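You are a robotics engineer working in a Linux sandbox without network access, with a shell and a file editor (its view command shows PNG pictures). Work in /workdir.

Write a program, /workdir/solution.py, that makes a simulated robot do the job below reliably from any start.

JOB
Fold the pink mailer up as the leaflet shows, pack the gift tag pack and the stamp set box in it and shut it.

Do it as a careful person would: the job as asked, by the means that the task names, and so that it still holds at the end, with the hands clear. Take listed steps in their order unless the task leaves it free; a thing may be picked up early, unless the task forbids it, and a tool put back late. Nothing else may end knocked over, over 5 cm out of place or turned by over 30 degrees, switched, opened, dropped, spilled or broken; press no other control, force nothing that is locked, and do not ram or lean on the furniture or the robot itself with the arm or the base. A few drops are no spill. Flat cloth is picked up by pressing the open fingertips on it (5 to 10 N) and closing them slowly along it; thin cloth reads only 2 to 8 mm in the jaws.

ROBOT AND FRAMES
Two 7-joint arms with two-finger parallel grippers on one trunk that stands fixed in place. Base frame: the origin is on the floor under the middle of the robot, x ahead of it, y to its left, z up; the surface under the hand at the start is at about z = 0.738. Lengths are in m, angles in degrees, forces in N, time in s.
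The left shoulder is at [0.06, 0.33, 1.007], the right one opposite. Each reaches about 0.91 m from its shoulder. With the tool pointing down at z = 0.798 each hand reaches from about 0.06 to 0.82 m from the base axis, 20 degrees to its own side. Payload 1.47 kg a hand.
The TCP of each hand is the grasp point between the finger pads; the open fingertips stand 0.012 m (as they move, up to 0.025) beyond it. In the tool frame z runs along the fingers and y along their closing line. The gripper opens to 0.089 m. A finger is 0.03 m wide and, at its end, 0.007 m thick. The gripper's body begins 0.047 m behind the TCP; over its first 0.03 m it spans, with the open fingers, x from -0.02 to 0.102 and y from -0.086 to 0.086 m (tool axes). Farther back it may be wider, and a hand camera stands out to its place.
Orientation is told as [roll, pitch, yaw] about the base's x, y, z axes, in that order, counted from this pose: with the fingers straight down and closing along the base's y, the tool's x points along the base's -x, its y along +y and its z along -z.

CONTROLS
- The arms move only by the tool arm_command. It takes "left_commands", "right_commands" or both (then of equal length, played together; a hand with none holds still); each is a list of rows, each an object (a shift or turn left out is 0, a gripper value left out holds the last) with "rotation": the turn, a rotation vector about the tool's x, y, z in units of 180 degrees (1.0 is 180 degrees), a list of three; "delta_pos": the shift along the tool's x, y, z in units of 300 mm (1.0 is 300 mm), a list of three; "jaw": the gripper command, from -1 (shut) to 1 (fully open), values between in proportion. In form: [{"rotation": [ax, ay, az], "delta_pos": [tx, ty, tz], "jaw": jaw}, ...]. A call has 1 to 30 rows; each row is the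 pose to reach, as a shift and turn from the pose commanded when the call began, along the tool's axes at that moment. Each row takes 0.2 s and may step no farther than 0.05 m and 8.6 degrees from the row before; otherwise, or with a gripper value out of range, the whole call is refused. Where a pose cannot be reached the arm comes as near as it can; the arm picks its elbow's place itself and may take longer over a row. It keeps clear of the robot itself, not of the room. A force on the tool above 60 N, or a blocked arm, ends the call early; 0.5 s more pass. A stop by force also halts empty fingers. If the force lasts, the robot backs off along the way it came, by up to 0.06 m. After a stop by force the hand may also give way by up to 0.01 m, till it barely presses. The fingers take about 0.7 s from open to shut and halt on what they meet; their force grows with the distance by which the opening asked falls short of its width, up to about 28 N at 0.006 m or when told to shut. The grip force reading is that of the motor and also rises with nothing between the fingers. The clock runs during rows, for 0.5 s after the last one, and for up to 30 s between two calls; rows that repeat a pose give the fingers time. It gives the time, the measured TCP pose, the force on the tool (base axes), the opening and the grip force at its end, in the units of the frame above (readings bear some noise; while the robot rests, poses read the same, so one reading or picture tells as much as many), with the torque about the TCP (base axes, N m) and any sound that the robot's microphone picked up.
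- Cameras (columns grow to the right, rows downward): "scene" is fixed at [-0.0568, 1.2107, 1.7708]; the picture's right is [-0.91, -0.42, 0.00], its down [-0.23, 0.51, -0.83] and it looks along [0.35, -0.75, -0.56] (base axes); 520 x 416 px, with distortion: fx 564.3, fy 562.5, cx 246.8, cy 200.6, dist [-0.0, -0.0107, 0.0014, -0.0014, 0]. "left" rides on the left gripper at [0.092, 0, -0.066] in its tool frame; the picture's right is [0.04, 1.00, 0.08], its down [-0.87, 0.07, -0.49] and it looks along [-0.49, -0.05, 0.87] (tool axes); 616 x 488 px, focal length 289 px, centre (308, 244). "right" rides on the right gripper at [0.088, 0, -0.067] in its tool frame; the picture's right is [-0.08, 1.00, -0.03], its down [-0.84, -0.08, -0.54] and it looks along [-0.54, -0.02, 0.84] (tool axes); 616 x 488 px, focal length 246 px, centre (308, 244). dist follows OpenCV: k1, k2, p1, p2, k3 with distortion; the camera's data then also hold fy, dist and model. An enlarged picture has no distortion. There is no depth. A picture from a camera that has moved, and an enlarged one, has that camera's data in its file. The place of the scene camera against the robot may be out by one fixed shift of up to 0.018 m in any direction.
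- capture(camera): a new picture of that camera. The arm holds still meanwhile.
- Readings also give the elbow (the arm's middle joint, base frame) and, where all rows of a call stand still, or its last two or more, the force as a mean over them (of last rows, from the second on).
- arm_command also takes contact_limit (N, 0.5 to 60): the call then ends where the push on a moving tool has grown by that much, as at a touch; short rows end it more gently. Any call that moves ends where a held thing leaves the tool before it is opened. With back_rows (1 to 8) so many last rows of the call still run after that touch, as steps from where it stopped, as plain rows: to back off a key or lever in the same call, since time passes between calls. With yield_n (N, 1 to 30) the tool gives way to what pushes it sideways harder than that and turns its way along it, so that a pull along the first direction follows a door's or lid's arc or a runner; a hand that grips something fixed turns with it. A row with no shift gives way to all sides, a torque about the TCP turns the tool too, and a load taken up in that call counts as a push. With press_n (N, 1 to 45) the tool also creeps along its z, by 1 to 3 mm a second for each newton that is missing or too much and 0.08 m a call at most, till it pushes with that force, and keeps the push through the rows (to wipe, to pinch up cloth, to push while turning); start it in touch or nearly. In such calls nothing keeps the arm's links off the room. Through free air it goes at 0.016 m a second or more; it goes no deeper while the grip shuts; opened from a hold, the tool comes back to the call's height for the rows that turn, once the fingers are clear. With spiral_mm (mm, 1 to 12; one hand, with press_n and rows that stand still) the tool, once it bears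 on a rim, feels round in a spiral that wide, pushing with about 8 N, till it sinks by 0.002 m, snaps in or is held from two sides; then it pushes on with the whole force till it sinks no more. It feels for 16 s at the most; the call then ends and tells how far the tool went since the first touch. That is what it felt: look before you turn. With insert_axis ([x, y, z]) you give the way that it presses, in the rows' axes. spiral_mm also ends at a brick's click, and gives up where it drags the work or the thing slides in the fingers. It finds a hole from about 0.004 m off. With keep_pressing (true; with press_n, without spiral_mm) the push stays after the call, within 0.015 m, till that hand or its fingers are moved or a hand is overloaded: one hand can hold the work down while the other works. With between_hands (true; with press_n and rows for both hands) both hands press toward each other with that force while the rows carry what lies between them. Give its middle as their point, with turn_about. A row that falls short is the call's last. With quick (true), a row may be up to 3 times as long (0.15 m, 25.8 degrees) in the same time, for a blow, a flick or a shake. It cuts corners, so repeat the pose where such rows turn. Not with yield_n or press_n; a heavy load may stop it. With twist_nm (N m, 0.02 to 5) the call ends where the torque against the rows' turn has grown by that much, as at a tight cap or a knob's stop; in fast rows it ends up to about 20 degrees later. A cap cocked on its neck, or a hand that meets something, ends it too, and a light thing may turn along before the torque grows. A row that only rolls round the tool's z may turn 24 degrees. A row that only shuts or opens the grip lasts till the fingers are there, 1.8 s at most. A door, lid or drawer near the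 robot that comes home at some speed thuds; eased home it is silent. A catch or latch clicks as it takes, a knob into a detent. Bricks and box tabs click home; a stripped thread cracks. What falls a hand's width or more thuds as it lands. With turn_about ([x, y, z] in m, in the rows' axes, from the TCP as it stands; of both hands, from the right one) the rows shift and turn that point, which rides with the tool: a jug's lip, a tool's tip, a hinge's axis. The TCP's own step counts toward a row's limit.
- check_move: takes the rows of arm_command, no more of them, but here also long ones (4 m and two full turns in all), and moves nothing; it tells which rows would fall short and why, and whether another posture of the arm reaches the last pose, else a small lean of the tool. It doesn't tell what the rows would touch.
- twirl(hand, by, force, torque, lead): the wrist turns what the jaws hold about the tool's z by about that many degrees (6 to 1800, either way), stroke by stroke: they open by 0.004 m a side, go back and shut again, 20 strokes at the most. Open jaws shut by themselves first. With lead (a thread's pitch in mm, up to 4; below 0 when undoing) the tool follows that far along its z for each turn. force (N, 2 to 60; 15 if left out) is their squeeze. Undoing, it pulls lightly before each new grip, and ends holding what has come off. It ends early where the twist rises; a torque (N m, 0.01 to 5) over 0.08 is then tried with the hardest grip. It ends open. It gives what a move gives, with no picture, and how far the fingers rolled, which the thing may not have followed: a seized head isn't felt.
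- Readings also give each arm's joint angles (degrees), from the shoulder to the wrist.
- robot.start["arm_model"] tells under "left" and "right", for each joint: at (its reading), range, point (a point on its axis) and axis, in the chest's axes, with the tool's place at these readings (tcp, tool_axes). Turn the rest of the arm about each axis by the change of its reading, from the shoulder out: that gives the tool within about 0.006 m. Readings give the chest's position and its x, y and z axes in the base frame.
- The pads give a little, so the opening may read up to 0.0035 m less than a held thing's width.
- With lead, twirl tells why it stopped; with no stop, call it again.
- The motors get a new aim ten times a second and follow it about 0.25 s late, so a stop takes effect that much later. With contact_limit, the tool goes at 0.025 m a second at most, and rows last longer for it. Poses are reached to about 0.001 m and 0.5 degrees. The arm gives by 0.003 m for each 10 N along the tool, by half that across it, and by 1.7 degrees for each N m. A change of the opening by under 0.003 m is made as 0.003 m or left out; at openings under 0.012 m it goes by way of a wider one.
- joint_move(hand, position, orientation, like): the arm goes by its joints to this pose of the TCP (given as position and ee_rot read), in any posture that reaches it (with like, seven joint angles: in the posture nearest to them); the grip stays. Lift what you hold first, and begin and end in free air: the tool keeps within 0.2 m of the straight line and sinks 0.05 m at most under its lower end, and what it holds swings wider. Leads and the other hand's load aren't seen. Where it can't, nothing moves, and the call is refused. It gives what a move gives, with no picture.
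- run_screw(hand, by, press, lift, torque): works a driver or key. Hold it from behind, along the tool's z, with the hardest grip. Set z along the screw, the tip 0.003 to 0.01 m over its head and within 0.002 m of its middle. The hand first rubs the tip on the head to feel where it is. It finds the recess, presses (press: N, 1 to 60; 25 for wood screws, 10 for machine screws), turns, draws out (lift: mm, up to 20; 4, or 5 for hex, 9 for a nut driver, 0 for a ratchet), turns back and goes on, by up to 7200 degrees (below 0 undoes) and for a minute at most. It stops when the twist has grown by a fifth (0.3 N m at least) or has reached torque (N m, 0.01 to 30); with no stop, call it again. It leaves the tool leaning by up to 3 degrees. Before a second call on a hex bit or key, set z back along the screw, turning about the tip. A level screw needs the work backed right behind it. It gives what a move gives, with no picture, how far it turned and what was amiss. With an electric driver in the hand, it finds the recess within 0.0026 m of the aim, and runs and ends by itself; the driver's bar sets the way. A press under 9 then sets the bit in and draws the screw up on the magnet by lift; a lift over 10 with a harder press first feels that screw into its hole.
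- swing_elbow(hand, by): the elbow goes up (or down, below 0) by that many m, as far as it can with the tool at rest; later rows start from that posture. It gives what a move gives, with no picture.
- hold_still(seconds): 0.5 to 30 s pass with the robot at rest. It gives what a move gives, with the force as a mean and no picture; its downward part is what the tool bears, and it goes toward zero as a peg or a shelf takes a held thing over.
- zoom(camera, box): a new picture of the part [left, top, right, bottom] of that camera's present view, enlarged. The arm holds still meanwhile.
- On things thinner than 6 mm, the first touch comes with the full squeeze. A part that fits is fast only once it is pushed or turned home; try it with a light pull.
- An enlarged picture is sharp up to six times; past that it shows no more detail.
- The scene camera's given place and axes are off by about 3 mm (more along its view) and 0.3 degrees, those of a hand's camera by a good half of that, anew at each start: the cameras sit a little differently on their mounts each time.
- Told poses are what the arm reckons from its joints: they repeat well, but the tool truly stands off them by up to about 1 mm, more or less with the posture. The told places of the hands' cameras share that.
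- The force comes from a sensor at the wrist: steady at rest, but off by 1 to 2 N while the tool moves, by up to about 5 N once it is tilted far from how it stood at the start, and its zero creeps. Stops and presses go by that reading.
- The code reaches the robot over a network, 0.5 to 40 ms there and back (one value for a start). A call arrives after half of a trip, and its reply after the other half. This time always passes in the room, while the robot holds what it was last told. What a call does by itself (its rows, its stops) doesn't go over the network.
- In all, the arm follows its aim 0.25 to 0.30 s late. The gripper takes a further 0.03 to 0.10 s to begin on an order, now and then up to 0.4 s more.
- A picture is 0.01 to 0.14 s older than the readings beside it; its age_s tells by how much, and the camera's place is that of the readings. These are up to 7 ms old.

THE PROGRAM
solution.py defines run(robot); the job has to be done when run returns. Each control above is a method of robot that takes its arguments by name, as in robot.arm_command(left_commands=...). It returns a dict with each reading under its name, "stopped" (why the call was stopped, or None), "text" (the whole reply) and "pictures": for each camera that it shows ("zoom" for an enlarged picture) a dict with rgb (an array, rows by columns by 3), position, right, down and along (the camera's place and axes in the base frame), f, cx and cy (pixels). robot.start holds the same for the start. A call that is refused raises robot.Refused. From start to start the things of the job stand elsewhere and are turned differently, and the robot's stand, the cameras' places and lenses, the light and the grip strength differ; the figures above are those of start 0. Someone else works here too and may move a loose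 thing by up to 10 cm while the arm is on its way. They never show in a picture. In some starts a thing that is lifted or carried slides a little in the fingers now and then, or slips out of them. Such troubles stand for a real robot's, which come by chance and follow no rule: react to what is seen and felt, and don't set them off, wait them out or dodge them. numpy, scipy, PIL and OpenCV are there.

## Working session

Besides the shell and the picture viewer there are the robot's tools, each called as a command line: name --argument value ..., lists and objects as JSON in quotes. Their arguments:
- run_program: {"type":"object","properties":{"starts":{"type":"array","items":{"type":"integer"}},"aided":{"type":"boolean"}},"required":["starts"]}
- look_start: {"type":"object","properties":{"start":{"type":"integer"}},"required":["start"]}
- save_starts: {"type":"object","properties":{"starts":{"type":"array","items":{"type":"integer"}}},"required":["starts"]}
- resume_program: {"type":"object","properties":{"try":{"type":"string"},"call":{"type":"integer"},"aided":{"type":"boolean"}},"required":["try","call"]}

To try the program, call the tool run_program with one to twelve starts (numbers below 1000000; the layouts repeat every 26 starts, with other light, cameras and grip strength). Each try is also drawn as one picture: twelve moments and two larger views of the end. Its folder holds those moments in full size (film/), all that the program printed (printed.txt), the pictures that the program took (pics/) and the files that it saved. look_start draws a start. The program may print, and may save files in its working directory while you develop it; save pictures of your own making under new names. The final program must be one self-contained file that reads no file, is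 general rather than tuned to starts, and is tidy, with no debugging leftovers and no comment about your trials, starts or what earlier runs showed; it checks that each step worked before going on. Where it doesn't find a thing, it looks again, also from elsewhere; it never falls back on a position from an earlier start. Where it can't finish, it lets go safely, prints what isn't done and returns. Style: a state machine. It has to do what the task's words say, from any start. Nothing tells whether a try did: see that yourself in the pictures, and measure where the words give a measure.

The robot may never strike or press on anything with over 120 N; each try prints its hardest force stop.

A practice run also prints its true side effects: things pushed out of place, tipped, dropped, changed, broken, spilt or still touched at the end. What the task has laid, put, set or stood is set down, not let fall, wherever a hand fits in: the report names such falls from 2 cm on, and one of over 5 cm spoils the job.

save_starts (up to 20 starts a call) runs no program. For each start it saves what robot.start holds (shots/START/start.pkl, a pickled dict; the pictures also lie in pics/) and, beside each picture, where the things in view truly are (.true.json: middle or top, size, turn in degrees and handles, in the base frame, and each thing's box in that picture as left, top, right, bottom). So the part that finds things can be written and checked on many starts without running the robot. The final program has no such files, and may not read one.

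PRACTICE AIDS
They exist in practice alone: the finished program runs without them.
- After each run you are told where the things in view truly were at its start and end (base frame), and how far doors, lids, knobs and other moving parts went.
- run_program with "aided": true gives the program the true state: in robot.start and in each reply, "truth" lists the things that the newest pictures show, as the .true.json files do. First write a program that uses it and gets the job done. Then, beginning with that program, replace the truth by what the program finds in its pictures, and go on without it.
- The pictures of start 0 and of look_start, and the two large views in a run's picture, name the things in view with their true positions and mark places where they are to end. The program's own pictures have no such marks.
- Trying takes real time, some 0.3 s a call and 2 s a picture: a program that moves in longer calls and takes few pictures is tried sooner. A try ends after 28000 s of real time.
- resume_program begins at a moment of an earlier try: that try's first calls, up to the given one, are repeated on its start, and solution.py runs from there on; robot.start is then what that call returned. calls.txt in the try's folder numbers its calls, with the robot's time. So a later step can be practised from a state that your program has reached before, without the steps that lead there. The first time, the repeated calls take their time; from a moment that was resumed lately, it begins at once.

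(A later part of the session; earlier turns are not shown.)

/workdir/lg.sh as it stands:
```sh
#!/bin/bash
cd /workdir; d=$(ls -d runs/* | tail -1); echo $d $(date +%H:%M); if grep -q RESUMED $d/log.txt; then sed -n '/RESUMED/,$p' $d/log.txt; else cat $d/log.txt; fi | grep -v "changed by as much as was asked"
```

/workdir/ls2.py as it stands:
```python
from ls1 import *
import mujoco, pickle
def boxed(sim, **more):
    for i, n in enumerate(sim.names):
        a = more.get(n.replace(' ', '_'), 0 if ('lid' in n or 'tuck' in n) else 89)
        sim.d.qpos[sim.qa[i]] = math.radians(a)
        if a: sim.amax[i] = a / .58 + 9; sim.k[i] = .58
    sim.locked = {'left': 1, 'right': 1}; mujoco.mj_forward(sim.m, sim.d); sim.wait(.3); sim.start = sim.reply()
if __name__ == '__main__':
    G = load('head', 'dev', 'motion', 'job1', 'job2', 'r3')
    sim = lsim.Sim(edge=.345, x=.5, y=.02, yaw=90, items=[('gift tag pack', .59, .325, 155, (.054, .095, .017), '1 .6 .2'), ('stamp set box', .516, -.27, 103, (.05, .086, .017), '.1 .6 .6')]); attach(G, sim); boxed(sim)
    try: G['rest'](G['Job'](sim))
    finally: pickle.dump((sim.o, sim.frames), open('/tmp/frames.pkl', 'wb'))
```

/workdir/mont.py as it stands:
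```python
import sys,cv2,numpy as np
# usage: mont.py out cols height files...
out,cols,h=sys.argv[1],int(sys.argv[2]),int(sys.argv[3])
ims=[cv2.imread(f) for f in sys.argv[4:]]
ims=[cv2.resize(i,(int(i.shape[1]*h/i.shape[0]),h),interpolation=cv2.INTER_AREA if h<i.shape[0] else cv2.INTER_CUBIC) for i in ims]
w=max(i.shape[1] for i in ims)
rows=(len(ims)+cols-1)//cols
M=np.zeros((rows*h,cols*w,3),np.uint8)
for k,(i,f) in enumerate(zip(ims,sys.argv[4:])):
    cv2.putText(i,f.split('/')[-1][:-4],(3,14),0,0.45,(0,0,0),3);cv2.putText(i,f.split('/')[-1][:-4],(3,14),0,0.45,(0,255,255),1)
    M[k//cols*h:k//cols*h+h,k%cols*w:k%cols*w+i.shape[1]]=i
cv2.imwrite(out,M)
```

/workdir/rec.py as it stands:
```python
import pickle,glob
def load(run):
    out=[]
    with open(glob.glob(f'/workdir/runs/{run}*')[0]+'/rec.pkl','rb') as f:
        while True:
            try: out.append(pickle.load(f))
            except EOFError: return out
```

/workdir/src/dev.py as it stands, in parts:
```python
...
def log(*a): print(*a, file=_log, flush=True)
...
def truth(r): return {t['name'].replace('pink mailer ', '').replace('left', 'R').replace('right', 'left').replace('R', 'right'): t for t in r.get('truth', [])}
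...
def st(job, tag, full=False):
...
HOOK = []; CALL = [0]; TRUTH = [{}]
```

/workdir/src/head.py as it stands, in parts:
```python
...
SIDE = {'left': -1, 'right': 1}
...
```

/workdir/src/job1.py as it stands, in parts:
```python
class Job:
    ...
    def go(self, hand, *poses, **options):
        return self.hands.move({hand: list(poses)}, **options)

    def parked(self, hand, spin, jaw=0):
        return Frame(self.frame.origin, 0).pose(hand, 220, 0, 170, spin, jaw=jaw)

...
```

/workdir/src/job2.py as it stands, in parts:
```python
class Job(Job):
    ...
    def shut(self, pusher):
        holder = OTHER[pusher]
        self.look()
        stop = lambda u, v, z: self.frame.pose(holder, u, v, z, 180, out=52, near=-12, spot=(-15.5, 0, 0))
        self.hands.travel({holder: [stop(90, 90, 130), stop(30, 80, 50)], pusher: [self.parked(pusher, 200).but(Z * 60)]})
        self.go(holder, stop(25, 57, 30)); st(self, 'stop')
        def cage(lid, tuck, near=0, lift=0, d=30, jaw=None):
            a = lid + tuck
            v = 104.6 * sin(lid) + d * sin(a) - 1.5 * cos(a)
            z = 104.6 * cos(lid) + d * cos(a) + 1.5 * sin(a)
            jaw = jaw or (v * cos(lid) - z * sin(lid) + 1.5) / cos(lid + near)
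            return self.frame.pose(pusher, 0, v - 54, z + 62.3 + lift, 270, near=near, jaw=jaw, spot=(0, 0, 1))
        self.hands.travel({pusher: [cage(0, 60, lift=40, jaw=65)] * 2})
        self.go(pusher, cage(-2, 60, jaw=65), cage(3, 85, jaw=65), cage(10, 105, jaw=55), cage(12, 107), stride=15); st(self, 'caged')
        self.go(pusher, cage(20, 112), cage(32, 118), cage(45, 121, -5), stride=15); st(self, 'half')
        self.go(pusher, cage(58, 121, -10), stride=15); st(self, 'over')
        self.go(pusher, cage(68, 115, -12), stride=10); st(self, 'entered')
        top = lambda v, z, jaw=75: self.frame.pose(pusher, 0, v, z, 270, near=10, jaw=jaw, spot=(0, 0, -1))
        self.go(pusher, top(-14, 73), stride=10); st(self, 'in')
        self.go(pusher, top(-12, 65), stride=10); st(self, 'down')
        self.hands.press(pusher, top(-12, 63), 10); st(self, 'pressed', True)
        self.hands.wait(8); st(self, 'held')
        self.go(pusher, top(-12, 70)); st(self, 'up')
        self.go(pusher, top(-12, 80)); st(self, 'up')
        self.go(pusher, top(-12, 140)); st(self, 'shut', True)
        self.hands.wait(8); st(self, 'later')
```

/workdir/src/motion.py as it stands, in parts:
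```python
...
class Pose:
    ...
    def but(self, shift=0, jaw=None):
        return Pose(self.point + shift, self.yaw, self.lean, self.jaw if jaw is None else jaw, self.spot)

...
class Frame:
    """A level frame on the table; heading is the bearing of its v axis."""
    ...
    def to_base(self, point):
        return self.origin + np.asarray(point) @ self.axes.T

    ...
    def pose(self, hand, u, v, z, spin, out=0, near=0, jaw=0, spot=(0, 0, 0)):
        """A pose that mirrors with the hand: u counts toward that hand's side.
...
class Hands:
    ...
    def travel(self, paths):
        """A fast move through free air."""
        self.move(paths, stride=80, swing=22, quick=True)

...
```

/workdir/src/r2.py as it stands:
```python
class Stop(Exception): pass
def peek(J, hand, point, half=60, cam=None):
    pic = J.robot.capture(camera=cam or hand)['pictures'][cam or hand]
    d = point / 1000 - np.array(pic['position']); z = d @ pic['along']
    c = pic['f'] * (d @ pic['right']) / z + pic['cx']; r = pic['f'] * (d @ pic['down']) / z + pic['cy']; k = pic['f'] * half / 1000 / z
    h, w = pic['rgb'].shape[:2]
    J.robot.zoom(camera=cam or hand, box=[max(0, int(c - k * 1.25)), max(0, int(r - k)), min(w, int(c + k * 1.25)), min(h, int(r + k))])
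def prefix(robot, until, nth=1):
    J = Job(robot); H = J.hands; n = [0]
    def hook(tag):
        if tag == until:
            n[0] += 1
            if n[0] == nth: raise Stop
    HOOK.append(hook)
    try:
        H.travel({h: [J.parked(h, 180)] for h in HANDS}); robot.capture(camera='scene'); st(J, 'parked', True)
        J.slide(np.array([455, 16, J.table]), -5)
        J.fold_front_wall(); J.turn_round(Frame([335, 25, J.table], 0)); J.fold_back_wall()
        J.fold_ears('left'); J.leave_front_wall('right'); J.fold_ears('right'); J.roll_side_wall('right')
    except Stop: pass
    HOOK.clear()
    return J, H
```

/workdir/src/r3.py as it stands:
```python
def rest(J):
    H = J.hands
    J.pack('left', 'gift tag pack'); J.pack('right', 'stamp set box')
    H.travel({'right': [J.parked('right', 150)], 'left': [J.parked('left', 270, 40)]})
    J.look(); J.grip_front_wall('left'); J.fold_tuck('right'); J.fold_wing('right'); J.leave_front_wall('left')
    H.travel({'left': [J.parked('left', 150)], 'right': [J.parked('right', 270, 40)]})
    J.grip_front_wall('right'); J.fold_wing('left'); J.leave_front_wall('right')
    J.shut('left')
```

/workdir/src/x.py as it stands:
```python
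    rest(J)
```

```bash
cd /workdir && python3 - <<'E'
s=open('src/job2.py').read()
i=s.index("        stop = lambda u, v, z"); j=s.index("        def cage(")
s=s[:i]+"""        def behind(u, v, z):
            return Frame(self.frame.to_base([SIDE[holder] * u, v, 0]), self.frame.heading - SIDE[holder] * 24).pose(holder, 0, 0, z, 180, out=55, spot=(15.5, 0, 0))
        self.hands.travel({holder: [self.parked(holder, 200), behind(190, -90, 120), behind(120, -90, 60)], pusher: [self.parked(pusher, 200).but(Z * 60)]})
        self.go(holder, behind(0, -80, 35), behind(0, -57, 35)); st(self, 'behind')
"""+s[j:]
open('src/job2.py','w').write(s)
E
python3 ls2.py | tail -n 14
./mk.sh "src/head.py src/dev.py src/motion.py src/job1.py src/job2.py src/r2.py src/r3.py src/xp3.py src/x.py" 027_start7 141
```

```text
#21 75s behind M(501 20 746) 0 t0 bw=87
      ! r:body/lid=0
#22 79s caged M(501 20 746) 0 t0 bw=91 lid=9 tf=108
#23 80s half L:F(-0 1 6)e(0 0 2) M(498 20 746) 0 t0 fw=89 lid=42 tf=117
#24 81s over L:F(-0 2 7)e(0 1 2) R:F(0 -1 0)e(-0 -0 0) M(498 20 746) 0 t0 lid=55
#25 82s entered L:F(-0 3 7)e(0 1 2) R:F(0 -2 0)e(-0 -1 0) M(498 20 746) 0 t0 lid=64 tf=110
#26 83s in L:F(0 -2 6)e(0 -1 2) M(505 20 746) 0 t0 fw=81 lid=70 tf=97
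#27 84s down L:F(0 -2 6)e(0 -1 2) M(505 20 746) 0 t0 lid=84 tf=93
#28 86s pressed L:F(0 -1 9)e(0 0 0) M(505 20 746) 0 t0 bw=91 fw=82 lbe=90 lfe=90 liw=90 llw=90 low=90 lwt=90 lid=92 rbe=90 rfe=90 riw=90 rlw=90 row=90 rwt=90 tf=88
#29 94s held L:F(0 0 10)e(-0 1 -0) M(505 20 746) 0 t0
#30 94s up L:F(0 -1 2)e(0 -0 -0) M(505 20 746) 0 t0 lid=81 tf=95
#31 95s up M(507 20 746) 0 t0 lid=64
#32 96s shut M(506 20 746) 0 t0 bw=91 fw=82 lbe=90 lfe=90 liw=90 llw=90 low=90 lwt=90 lid=56 rbe=90 rfe=90 riw=90 rlw=90 row=90 rwt=90 tf=69
#33 104s later M(506 20 746) 0 t0
```

resume_program --try "027_start7" --call 141 --aided true

```text
start 7: the program ran to its end; ended at 308 s after 17 calls; force stops 0; side effects: none; picture: runs/028_start7/film.png
truly, at the start (base frame, m): pink mailer middle [0.512, 0.016, 0.751], turned -84.0 degrees; gift tag pack middle [0.59, 0.325, 0.758], turned 155.0 degrees; pink mailer inside top [0.516, 0.016, 0.752], turned -84.0 degrees; stamp set box middle [0.516, -0.27, 0.757], turned 103.0 degrees; pink mailer right front ear middle [0.441, -0.101, 0.751], turned to -0.0 degrees (shut 90.0, open 0.0); pink mailer right inner wall middle [0.531, -0.169, 0.751], turned to 0.0 degrees (shut 90.0, open 0.0); pink mailer right wall top middle [0.528, -0.136, 0.751], turned to 0.0 degrees (shut 90.0, open 0.0); pink mailer left front ear middle [0.418, 0.115, 0.751], turned to -0.0 degrees (shut 90.0, open 0.0); pink mailer left wall top middle [0.497, 0.168, 0.751], turned to 0.0 degrees (shut 90.0, open 0.0); pink mailer left inner wall middle [0.493, 0.201, 0.751], turned to 0.0 degrees (shut 90.0, open 0.0); pink mailer right outer wall middle [0.524, -0.103, 0.751], turned to -0.0 degrees (shut 90.0, open 0.0); pink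 mailer left outer wall middle [0.5, 0.134, 0.751], turned to -0.0 degrees (shut 90.0, open 0.0); pink mailer left back ear middle [0.584, 0.132, 0.751], turned to 0.0 degrees (shut 90.0, open 0.0); pink mailer front wall middle [0.428, 0.007, 0.751], turned to 0.0 degrees (shut 90.0, open 0.0); pink mailer right back ear middle [0.606, -0.084, 0.751], turned to 0.0 degrees (shut 90.0, open 0.0); pink mailer back wall middle [0.596, 0.024, 0.751], turned to -0.0 degrees (shut 90.0, open 0.0)
truly, at the end (base frame, m): pink mailer middle [0.523, 0.021, 0.751], turned 91.0 degrees; gift tag pack middle [0.514, 0.054, 0.761], turned 91.0 degrees; pink mailer inside top [0.519, 0.021, 0.752], turned 91.0 degrees; pink mailer back wall middle [0.469, 0.02, 0.781], turned to 91.2 degrees (shut 90.0, open 0.0); pink mailer lid middle [0.522, 0.021, 0.809], turned to 91.3 degrees (shut 90.0, open 0.0); pink mailer left back ear middle [0.495, -0.065, 0.779], turned to 89.5 degrees (shut 90.0, open 0.0); pink mailer left lid wing middle [0.523, -0.056, 0.787], turned to 92.0 degrees (shut 90.0, open 0.0); pink mailer left inner wall middle [0.524, -0.061, 0.782], turned to 93.9 degrees (shut 90.0, open 0.0); pink mailer left wall top middle [0.524, -0.065, 0.812], turned to 85.4 degrees (shut 90.0, open 0.0); pink mailer left outer wall middle [0.524, -0.068, 0.782], turned to 89.6 degrees (shut 90.0, open 0.0); pink mailer right lid wing middle [0.52, 0.096, 0.787], turned to 93.0 degrees (shut 90.0, open 0.0); pink mailer right wall top middle [0.521, 0.106, 0.812], turned to 84.9 degrees (shut 90.0, open 0.0); pink mailer right inner wall middle [0.521, 0.102, 0.782], turned to 94.4 degrees (shut 90.0, open 0.0); pink mailer right outer wall middle [0.521, 0.109, 0.782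], turned to 89.6 degrees (shut 90.0, open 0.0); pink mailer front wall middle [0.577, 0.022, 0.781], turned to 89.2 degrees (shut 90.0, open 0.0); pink mailer right front ear middle [0.551, 0.106, 0.78], turned to 89.5 degrees (shut 90.0, open 0.0)
truly, parts that move: pink mailer right front ear turns from 90 (shut) to 0 (open) degrees: -0 at the start, -0 to 89.5 on the way, 89.5 at the end; pink mailer right inner wall turns from 90 (shut) to 0 (open) degrees: 0 at the start, 0 to 94.4 on the way, 94.4 at the end; pink mailer right wall top turns from 90 (shut) to 0 (open) degrees: 0 at the start, 0 to 84.9 on the way, 84.9 at the end; pink mailer left front ear turns from 90 (shut) to 0 (open) degrees: -0 at the start, -0 to -0 on the way, -0 at the end; pink mailer left wall top turns from 90 (shut) to 0 (open) degrees: 0 at the start, 0 to 85.4 on the way, 85.4 at the end; pink mailer left inner wall turns from 90 (shut) to 0 (open) degrees: 0 at the start, 0 to 93.9 on the way, 93.9 at the end; pink mailer right outer wall turns from 90 (shut) to 0 (open) degrees: -0 at the start, -0 to 89.6 on the way, 89.6 at the end; pink mailer left outer wall turns from 90 (shut) to 0 (open) degrees: -0 at the start, -0 to 89.6 on the way, 89.6 at the end
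```

```bash
cd /workdir && ./lg.sh
```

```text
runs/028_start7 05:33
=== RESUMED
#141 265s left M(505 19 751) 1 t0
#143 275s behind L:F(-0 -0 0)e(0 1 -3) R:F(1 1 0)e(-1 -0 -0) M(506 20 751) 0 t0
#145 280s caged L:F(1 -0 4)e(0 1 2) M(506 20 751) 0 t0 bw=91 lid=12 tf=103
#146 281s half L:F(-0 3 6)e(-1 2 2) R:F(0 -0 1)e(-2 -1 0) M(502 21 751) 1 t0 lid=44 tf=115
#147 282s over L:F(-0 4 6)e(-1 3 2) M(503 21 751) 1 t0 lid=56 tf=112
#148 283s entered L:F(0 3 6)e(-1 2 2) R:F(1 -1 1)e(-1 -1 0) M(503 21 751) 1 t0 lid=65 tf=108
#149 284s in L:F(-0 -0 4)e(-1 -1 -1) M(509 21 751) 2 t0 lid=72 tf=103
#150 285s down L:F(-1 -1 4)e(0 -0 1) M(510 20 751) 1 t0 lid=82 tf=97
#152 287s pressed L:F(-0 -2 4)e(0 0 0) R:F(1 1 1)e(-1 -0 0) M(511 20 751) 1 t0 bw=91 fw=89 lfe=90 liw=94 llw=93 lwt=85 lid=91 riw=94 rlw=92 row=90 rwt=85 tf=88
#153 295s held L:F(0 -1 7)e(1 3 -12) M(525 20 751) 1 t0
#155 297s up M(523 21 751) 1 t0
#156 298s up M(523 21 751) 1 t0
#157 300s shut R:F(1 1 1)e(-1 -0 0) M(523 21 751) 1 t0 bw=91 lbe=90 liw=94 llw=93 low=90 lwt=85 lid=91 riw=94 rlw=92 row=90 rwt=85 tf=88
#158 308s later M(523 21 751) 1 t0
real time 41
```

```bash
cd /workdir && python3 - <<'E'
from rec import load
L=load('028')
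for i in range(148,158):
    r=L[i][1]; h='left'
    print(i, r[h+'_position'], r[h+'_ee_rot'], r[h+'_wrist_force'], r[h+'_moment'], r[h+'_grip_width'], r[h+'_joint angles'], [(t.get('now'),t['centre']) for t in r['truth'] if t['name'] in ('pink mailer lid',)])
E
python3 mont.py pics/m.png 3 416 runs/028_start7/film/0[6-9]* runs/028_start7/film/1*; ls runs/028_start7/film
```

```text
148 [0.5288, 0.0207, 0.8499] [-12.3, 0.2, -88.7] [3.3, 0.0, 6.1] [-0.04, 0.23, -0.01] 0.054 [21.8, 33.0, 11.5, 90.3, 0.3, 67.6, 123.3] [(64.6, [0.498, 0.021, 0.833])]
149 [0.5238, 0.02, 0.8445] [9.4, 0.0, -88.7] [-0.5, 0.3, 3.6] [-0.01, 0.12, 0.01] 0.0756 [28.8, 20.6, 6.8, 113.8, -12.7, 38.8, 135.8] [(71.9, [0.506, 0.021, 0.827])]
150 [0.5267, 0.0192, 0.8384] [9.9, 0.0, -89.3] [-1.1, 0.5, 4.2] [-0.04, 0.13, 0.01] 0.076 [29.0, 21.5, 6.5, 113.8, -13.5, 37.5, 135.8] [(82.1, [0.509, 0.02, 0.818])]
151 [0.5267, 0.0192, 0.8379] [9.9, 0.0, -89.3] [-1.6, 0.8, 4.5] [-0.04, 0.14, 0.0] 0.076 [29.0, 21.5, 6.5, 113.8, -13.5, 37.5, 135.8] [(82.5, [0.509, 0.02, 0.817])]
152 [0.5277, 0.0192, 0.8325] [9.9, 0.1, -89.4] [-1.6, 0.1, 4.4] [-0.02, 0.13, -0.02] 0.076 [29.1, 22.3, 6.4, 113.8, -13.7, 36.8, 135.9] [(91.3, [0.51, 0.02, 0.809])]
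153 [0.5307, 0.0185, 0.8202] [10.1, -0.1, -89.5] [-0.8, -0.3, 7.4] [0.03, 0.16, 0.01] 0.0764 [29.2, 23.9, 6.0, 113.7, -14.2, 34.9, 136.2] [(91.3, [0.525, 0.02, 0.809])]
154 [0.5293, 0.0192, 0.8279] [10.3, 0.1, -88.9] [1.1, 0.2, 1.6] [-0.04, 0.06, -0.01] 0.0732 [29.6, 22.8, 5.7, 113.9, -14.3, 35.9, 136.8] [(91.3, [0.523, 0.021, 0.809])]
155 [0.5269, 0.0193, 0.8431] [10.3, 0.1, -88.9] [-0.2, 0.4, 0.6] [-0.06, 0.0, -0.01] 0.076 [29.5, 20.9, 6.1, 113.9, -13.6, 37.9, 136.3] [(91.3, [0.522, 0.021, 0.809])]
156 [0.5265, 0.0197, 0.8526] [10.2, 0.1, -88.9] [-0.2, -0.1, 0.2] [0.01, -0.02, -0.01] 0.076 [29.4, 19.9, 6.2, 113.6, -13.1, 39.1, 135.9] [(91.3, [0.522, 0.021, 0.809])]
157 [0.5267, 0.0194, 0.9128] [10.0, -0.1, -88.9] [-0.1, 0.0, 0.3] [-0.01, -0.01, 0.0] 0.076 [29.0, 14.8, 7.0, 109.9, -10.4, 47.7, 133.2] [(91.3, [0.522, 0.021, 0.809])]
00_183s.png
01_195s.png
02_206s.png
03_217s.png
04_230s.png
05_243s.png
06_243s.png
07_256s.png
08_272s.png
09_287s.png
10_308s.png
11_308s.png
```

View /workdir/pics/m.png

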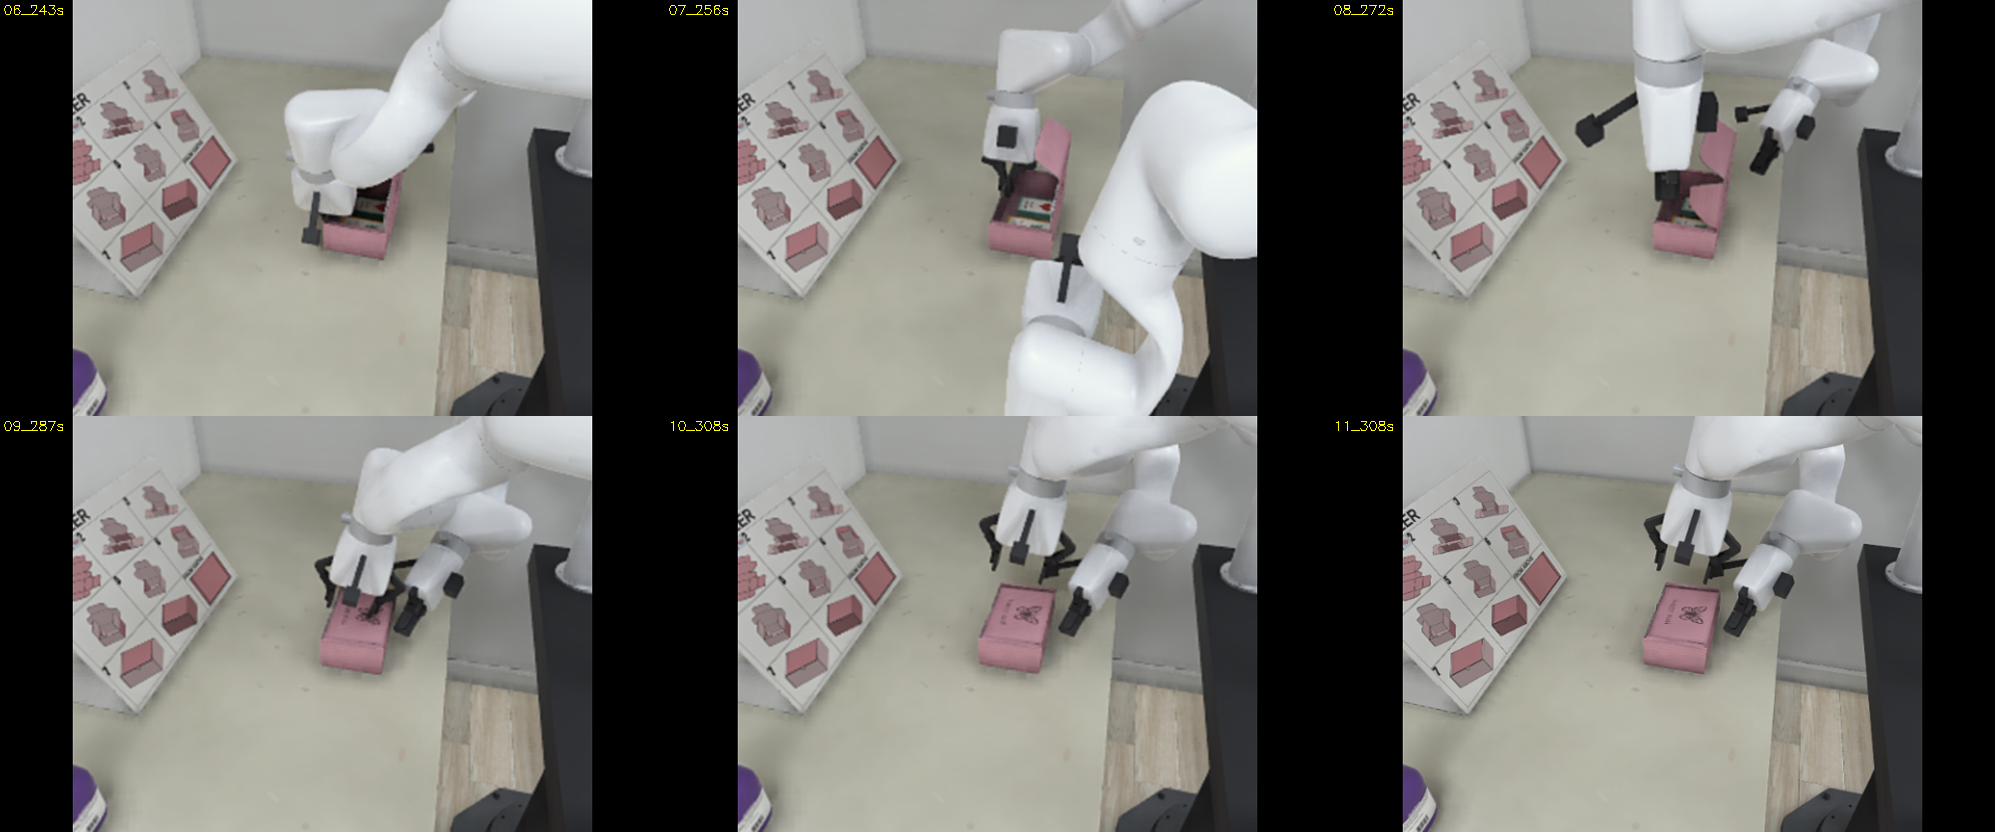

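```bash
cd /workdir
cat > src/x.py <<'E'
    def hook(tag):
        if tag == 'down' and CALL[0] > 145: raise Stop
    HOOK.append(hook)
    try: rest(J)
    except Stop: pass
    HOOK.clear()
    top = lambda v, z, jaw=75: self.frame.pose('left', 0, v, z, 270, near=10, jaw=jaw, spot=(0, 0, -1))
    for z in (63, 61, 59, 56, 53, 50):
        J.go('left', top(-12, z)); st(J, 'z%d' % z); log(truth(H.reply)['lid']['now'])
    peek(J, 'left', J.frame.to_base([0, 0, 60]), 70)
    peek(J, 'scene', J.frame.to_base([0, 0, 60]), 90)
E
./mk.sh "src/head.py src/dev.py src/motion.py src/job1.py src/job2.py src/r2.py src/r3.py src/xp3.py src/x.py" 027_start7 141
```

```text
(no output)
```

resume_program --try "027_start7" --call 141 --aided true

```text
start 7: the program ran to its end; ended at 290 s after 19 calls; force stops 0; side effects: swap box lid is still touched; picture: runs/029_start7/film.png
truly, at the start (base frame, m): pink mailer middle [0.512, 0.016, 0.751], turned -84.0 degrees; gift tag pack middle [0.59, 0.325, 0.758], turned 155.0 degrees; pink mailer inside top [0.516, 0.016, 0.752], turned -84.0 degrees; stamp set box middle [0.516, -0.27, 0.757], turned 103.0 degrees; pink mailer right front ear middle [0.441, -0.101, 0.751], turned to -0.0 degrees (shut 90.0, open 0.0); pink mailer right inner wall middle [0.531, -0.169, 0.751], turned to 0.0 degrees (shut 90.0, open 0.0); pink mailer right wall top middle [0.528, -0.136, 0.751], turned to 0.0 degrees (shut 90.0, open 0.0); pink mailer left front ear middle [0.418, 0.115, 0.751], turned to -0.0 degrees (shut 90.0, open 0.0); pink mailer left wall top middle [0.497, 0.168, 0.751], turned to 0.0 degrees (shut 90.0, open 0.0); pink mailer left inner wall middle [0.493, 0.201, 0.751], turned to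 0.0 degrees (shut 90.0, open 0.0); pink mailer right outer wall middle [0.524, -0.103, 0.751], turned to -0.0 degrees (shut 90.0, open 0.0); pink mailer left outer wall middle [0.5, 0.134, 0.751], turned to -0.0 degrees (shut 90.0, open 0.0); pink mailer left back ear middle [0.584, 0.132, 0.751], turned to 0.0 degrees (shut 90.0, open 0.0); pink mailer front wall middle [0.428, 0.007, 0.751], turned to 0.0 degrees (shut 90.0, open 0.0); pink mailer right back ear middle [0.606, -0.084, 0.751], turned to 0.0 degrees (shut 90.0, open 0.0); pink mailer back wall middle [0.596, 0.024, 0.751], turned to -0.0 degrees (shut 90.0, open 0.0)
truly, at the end (base frame, m): pink mailer middle [0.521, 0.022, 0.751], turned 91.0 degrees; pink mailer lid middle [0.52, 0.022, 0.809], turned to 91.3 degrees (shut 90.0, open 0.0); pink mailer back wall middle [0.467, 0.02, 0.781], turned to 91.3 degrees (shut 90.0, open 0.0); pink mailer tuck flap middle [0.572, 0.023, 0.78], turned to 88.3 degrees (shut 90.0, open 0.0); pink mailer front wall middle [0.575, 0.023, 0.781], turned to 89.2 degrees (shut 90.0, open 0.0); pink mailer left lid wing middle [0.521, -0.055, 0.787], turned to 92.0 degrees (shut 90.0, open 0.0); pink mailer left wall top middle [0.522, -0.064, 0.812], turned to 85.4 degrees (shut 90.0, open 0.0); pink mailer right lid wing middle [0.518, 0.097, 0.787], turned to 93.0 degrees (shut 90.0, open 0.0); pink mailer right wall top middle [0.519, 0.107, 0.812], turned to 84.9 degrees (shut 90.0, open 0.0); pink mailer left inner wall middle [0.522, -0.06, 0.782], turned to 93.9 degrees (shut 90.0, open 0.0); pink mailer right inner wall middle [0.519, 0.103, 0.782], turned to 94.4 degrees (shut 90.0, open 0.0); pink mailer left outer wall middle [0.522, -0.067, 0.782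], turned to 89.6 degrees (shut 90.0, open 0.0); pink mailer right outer wall middle [0.519, 0.11, 0.782], turned to 89.6 degrees (shut 90.0, open 0.0); mailer leaflet middle [0.916, 0.092, 0.882], turned -90.0 degrees
truly, parts that move: pink mailer right front ear turns from 90 (shut) to 0 (open) degrees: -0 at the start, -0 to -0 on the way, -0 at the end; pink mailer right inner wall turns from 90 (shut) to 0 (open) degrees: 0 at the start, 0 to 94.4 on the way, 94.4 at the end; pink mailer right wall top turns from 90 (shut) to 0 (open) degrees: 0 at the start, 0 to 84.9 on the way, 84.9 at the end; pink mailer left front ear turns from 90 (shut) to 0 (open) degrees: -0 at the start, -0 to 89.5 on the way, 89.5 at the end; pink mailer left wall top turns from 90 (shut) to 0 (open) degrees: 0 at the start, 0 to 85.4 on the way, 85.4 at the end; pink mailer left inner wall turns from 90 (shut) to 0 (open) degrees: 0 at the start, 0 to 93.9 on the way, 93.9 at the end; pink mailer right outer wall turns from 90 (shut) to 0 (open) degrees: -0 at the start, -0 to 89.6 on the way, 89.6 at the end; pink mailer left outer wall turns from 90 (shut) to 0 (open) degrees: -0 at the start, -0 to 89.6 on the way, 89.6 at the end
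```

```bash
cd /workdir && ./lg.sh | tail -15; ls runs/029*/pics; python3 mont.py pics/m.png 2 600 runs/029*/pics/*zoom*.png
```

```text
#149 284s in L:F(-0 -0 3)e(1 -2 0) M(509 20 751) 1 t0 lid=69 tf=104
#150 285s down L:F(0 -1 3)e(0 0 0) M(514 21 751) 1 t0 lid=80 tf=98
#151 286s z63 L:F(1 -1 4)e(1 -0 0) M(514 21 751) 1 t0 lid=82
81.8
#152 287s z61 L:F(-0 -2 5)e(0 0 1) M(514 21 751) 1 t0 lid=85 tf=94
85.2
#153 287s z59 L:F(-0 -2 5)e(1 0 1) M(515 21 751) 1 t0 lid=87 tf=93
86.7
#154 288s z56 L:F(-0 -1 4)e(0 1 1) M(517 21 751) 1 t0 lid=89 tf=91
88.9
#155 289s z53 L:F(0 -1 4)e(0 1 1) M(519 21 751) 1 t0 lid=91 tf=88
91.3
#156 290s z50 L:F(1 -1 4)e(-0 -1 -1) M(521 22 751) 1 t0
91.3
real time 29
198_left.json
198_left.png
199_zoom.json
199_zoom.png
200_scene.json
200_scene.png
201_zoom.json
201_zoom.png
```

View /workdir/pics/m.png

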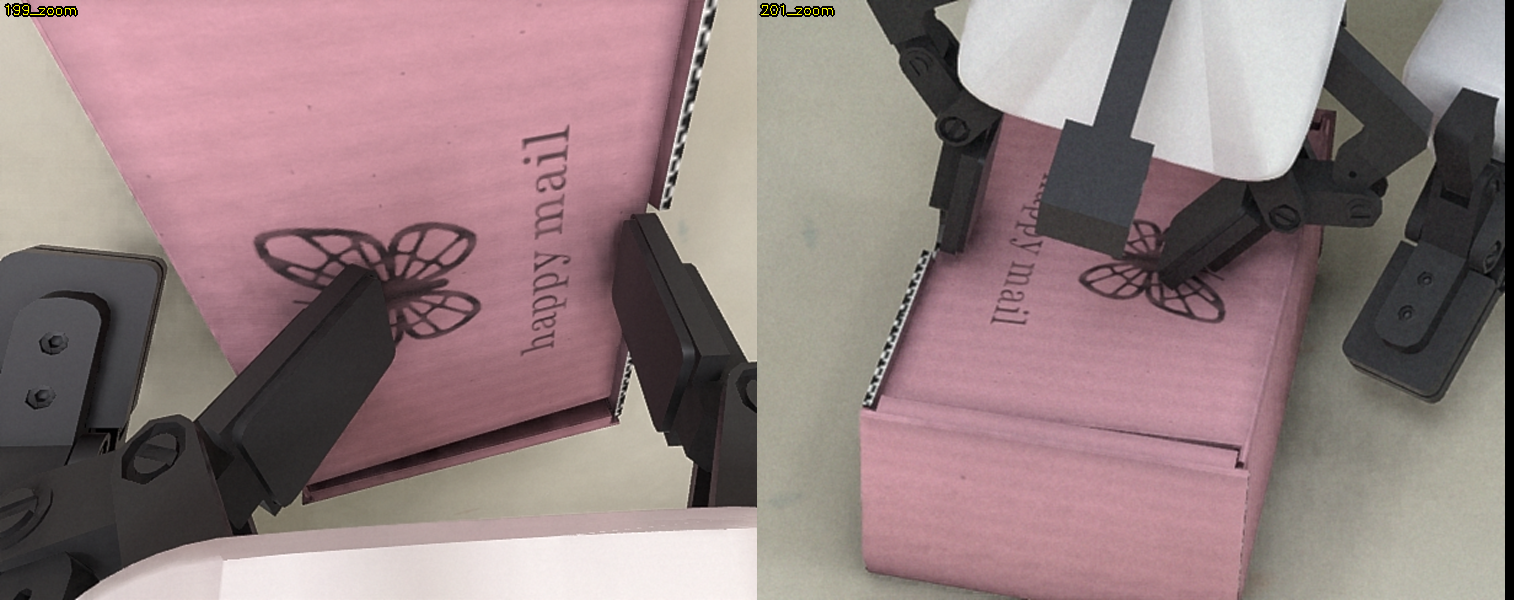

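```bash
cd /workdir
cat ortho.py; python3 - <<'E'
import json,glob,numpy as np
for s in range(13):
    T={}
    for f in glob.glob(f'shots/{s}/pics/*.true.json'):
        d=json.load(open(f)); d=d if isinstance(d,list) else d.get('things',d)
        for t in d: T[t['name']]=t
    c=json.load(open(glob.glob(f'shots/{s}/pics/*scene.json')[0]))
    print(s,'cam',np.round(c['position'],2),'|',' | '.join(f"{k.split()[0]} {np.round(np.array(t['centre'][:2])*1000).astype(int)} {t.get('yaw')}" for k,t in T.items() if 'centre' in t and (not k.startswith('pink mailer ') )))
E
```

```text
import pickle,json,cv2,numpy as np
def proj(c,P):
    d=P-np.array(c['position']); z=d@np.array(c['along']); ok=z>0.02; z=np.where(ok,z,1)
    x=(d@np.array(c['right']))/z; y=(d@np.array(c['down']))/z
    u=c['cx']+c['f']*x; v=c['cy']+c.get('fy',c['f'])*y
    return np.where(ok,u,-9).astype(np.float32),np.where(ok,v,-9).astype(np.float32)
out=[]
for s in range(12):
    d=pickle.load(open(f'shots/{s}/start.pkl','rb'))
    z=[t for c in ('scene','left','right') for t in json.load(open(f'shots/{s}/pics/000_{c}.true.json'))['things'] if t['name']=='pink mailer'][0]['foot_top_z'][0]
    res=0.003
    xs=np.arange(1.1,0.1,-res); ys=np.arange(0.75,-0.75,-res)
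    P=np.stack([*np.meshgrid(xs,ys,indexing='ij'),np.full((len(xs),len(ys)),z)],-1)
    im=None
    for k in ('scene','left','right'):
        c=d['pictures'][k]; u,v=proj(c,P); o=cv2.remap(c['rgb'][...,::-1].copy(),u,v,cv2.INTER_LINEAR)
        h,w=c['rgb'].shape[:2]
        if im is None: im=o
        else:
            m=(u>0)&(u<w-1)&(v>0)&(v<h*0.58); im[m]=o[m]
        if k!='scene': print(s,k,c['rgb'].shape,c['f'],c.get('model'),np.round(np.array(c['position'])-d[k+'_position'],3),c['along'],d[k+'_position'],d[k+'_joint angles'][-1])
        else: print(s,k,c['rgb'].shape,c['f'],c.get('model'),c.get('dist'),c['position'])
    for x in np.arange(0.2,1.1,0.1): i=int((1.1-x)/res); cv2.line(im,(0,i),(8,i),(0,0,255)); cv2.putText(im,'%.1f'%x,(9,i+3),0,.3,(0,0,255)); cv2.circle(im,(250,i),2,(255,0,0),-1)
    cv2.putText(im,str(s),(460,20),0,.7,(0,0,255),2); out.append(im)
cv2.imwrite('pics/m.png',np.vstack([np.hstack(out[i*3:i*3+3]) for i in range(4)]))
0 cam [-0.06  1.21  1.77] | pink [ 609 -110] 74.0 | gift [ 430 -350] -62.0 | stamp [556 264] -21.0
1 cam [0.62 0.61 1.4 ] | pink [ 556 -149] -10.0 | gift [514 158] -67.0 | stamp [ 399 -398] 104.0 | glue [ 512 -550] -128.0
2 cam [0.51 0.62 1.48] | pink [ 619 -130] 112.0 | gift [545 209] 163.0 | stamp [ 476 -396] -103.0
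3 cam [ 0.33 -0.24  2.07] | pink [525 125] -121.0 | gift [447 398] -24.0 | stamp [ 597 -212] -97.0 | glue [441 562] -147.0
4 cam [-0.4   1.22  2.25] | pink [ 527 -131] -134.0 | gift [607 136] -5.0 | stamp [ 472 -491] -173.0 | water [ 360 -643] -63.0
5 cam [0.17 0.11 2.08] | pink [ 579 -221] -34.0 | gift [467 153] -99.0 | stamp [ 427 -426] 29.0 | plastic [ 331 -561] 85.0 | pen [530 333] -54.0 | glue [ 461 -648] -65.0
6 cam [0.07 0.93 1.81] | pink [480 185] -28.0 | gift [380 506] 77.0 | stamp [528 -73] -127.0
7 cam [0.38 0.74 1.39] | pink [512  16] -84.0 | gift [590 325] 155.0 | stamp [ 516 -270] 103.0
8 cam [ 0.38 -0.11  1.95] | pink [600 195] 168.0 | gift [516 436] -143.0 | stamp [ 684 -160] 4.0
9 cam [0.45 0.99 1.74] | pink [491  41] -118.0 | gift [519 318] -125.0 | stamp [ 606 -276] -50.0
10 cam [0.4  0.62 1.68] | pink [684 129] 67.0 | gift [ 649 -167] 44.0 | stamp [543 376] -17.0 | glue [ 584 -387] -172.0
11 cam [ 0.15 -0.4   2.07] | pink [ 546 -198] -44.0 | gift [ 494 -499] 72.0 | stamp [610 163] -146.0 | plastic [ 333 -584] 140.0 | pen [ 493 -706] 128.0
12 cam [0.07 0.77 1.75] | pink [540 -27] -100.0 | gift [655 308] -158.0 | stamp [ 516 -340] -18.0
```

```bash
cd /workdir && python3 ortho.py | grep scene | cut -c1-110
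```

```text
0 scene (416, 520, 3) 564.3 radial [-0.     -0.0107  0.0014 -0.0014  0.    ] [-0.0568  1.2107  1.7708]
1 scene (416, 520, 3) 441.7 radial [-0.0188  0.0117  0.0006  0.0006  0.    ] [0.6208 0.6072 1.398 ]
2 scene (416, 520, 3) 423.8 radial [ 0.0124 -0.0104 -0.0008  0.0007  0.    ] [0.5073 0.6202 1.4754]
3 scene (416, 520, 3) 553.2 radial [-0.0486  0.0185  0.0006 -0.0007  0.    ] [ 0.3251 -0.2363  2.0684]
4 scene (416, 520, 3) 558.7 radial [-0.0402  0.0138  0.0029 -0.0008  0.    ] [-0.3986  1.215   2.2545]
5 scene (416, 520, 3) 553.1 radial [-0.0567  0.0167  0.0012 -0.0022  0.    ] [0.1724 0.1139 2.0829]
6 scene (416, 520, 3) 564.3 radial [-0.0257  0.0185  0.0012 -0.0003  0.    ] [0.0677 0.9342 1.8088]
7 scene (416, 520, 3) 501.8 radial [ 0.0007  0.0047  0.0006 -0.0016  0.    ] [0.3823 0.7367 1.3886]
8 scene (416, 520, 3) 511.4 radial [-0.0233  0.0074 -0.0003 -0.0008  0.    ] [ 0.3782 -0.1118  1.9457]
9 scene (416, 520, 3) 564.3 radial [-0.0046  0.0045  0.0003  0.      0.    ] [0.4485 0.9933 1.7423]
10 scene (416, 520, 3) 473.6 radial [-0.0206 -0.006  -0.0001  0.0019  0.    ] [0.4026 0.6242 1.6777]
11 scene (416, 520, 3) 542.3 radial [ 0.009  -0.0037 -0.0018 -0.0011  0.    ] [ 0.152 -0.398  2.069]
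```

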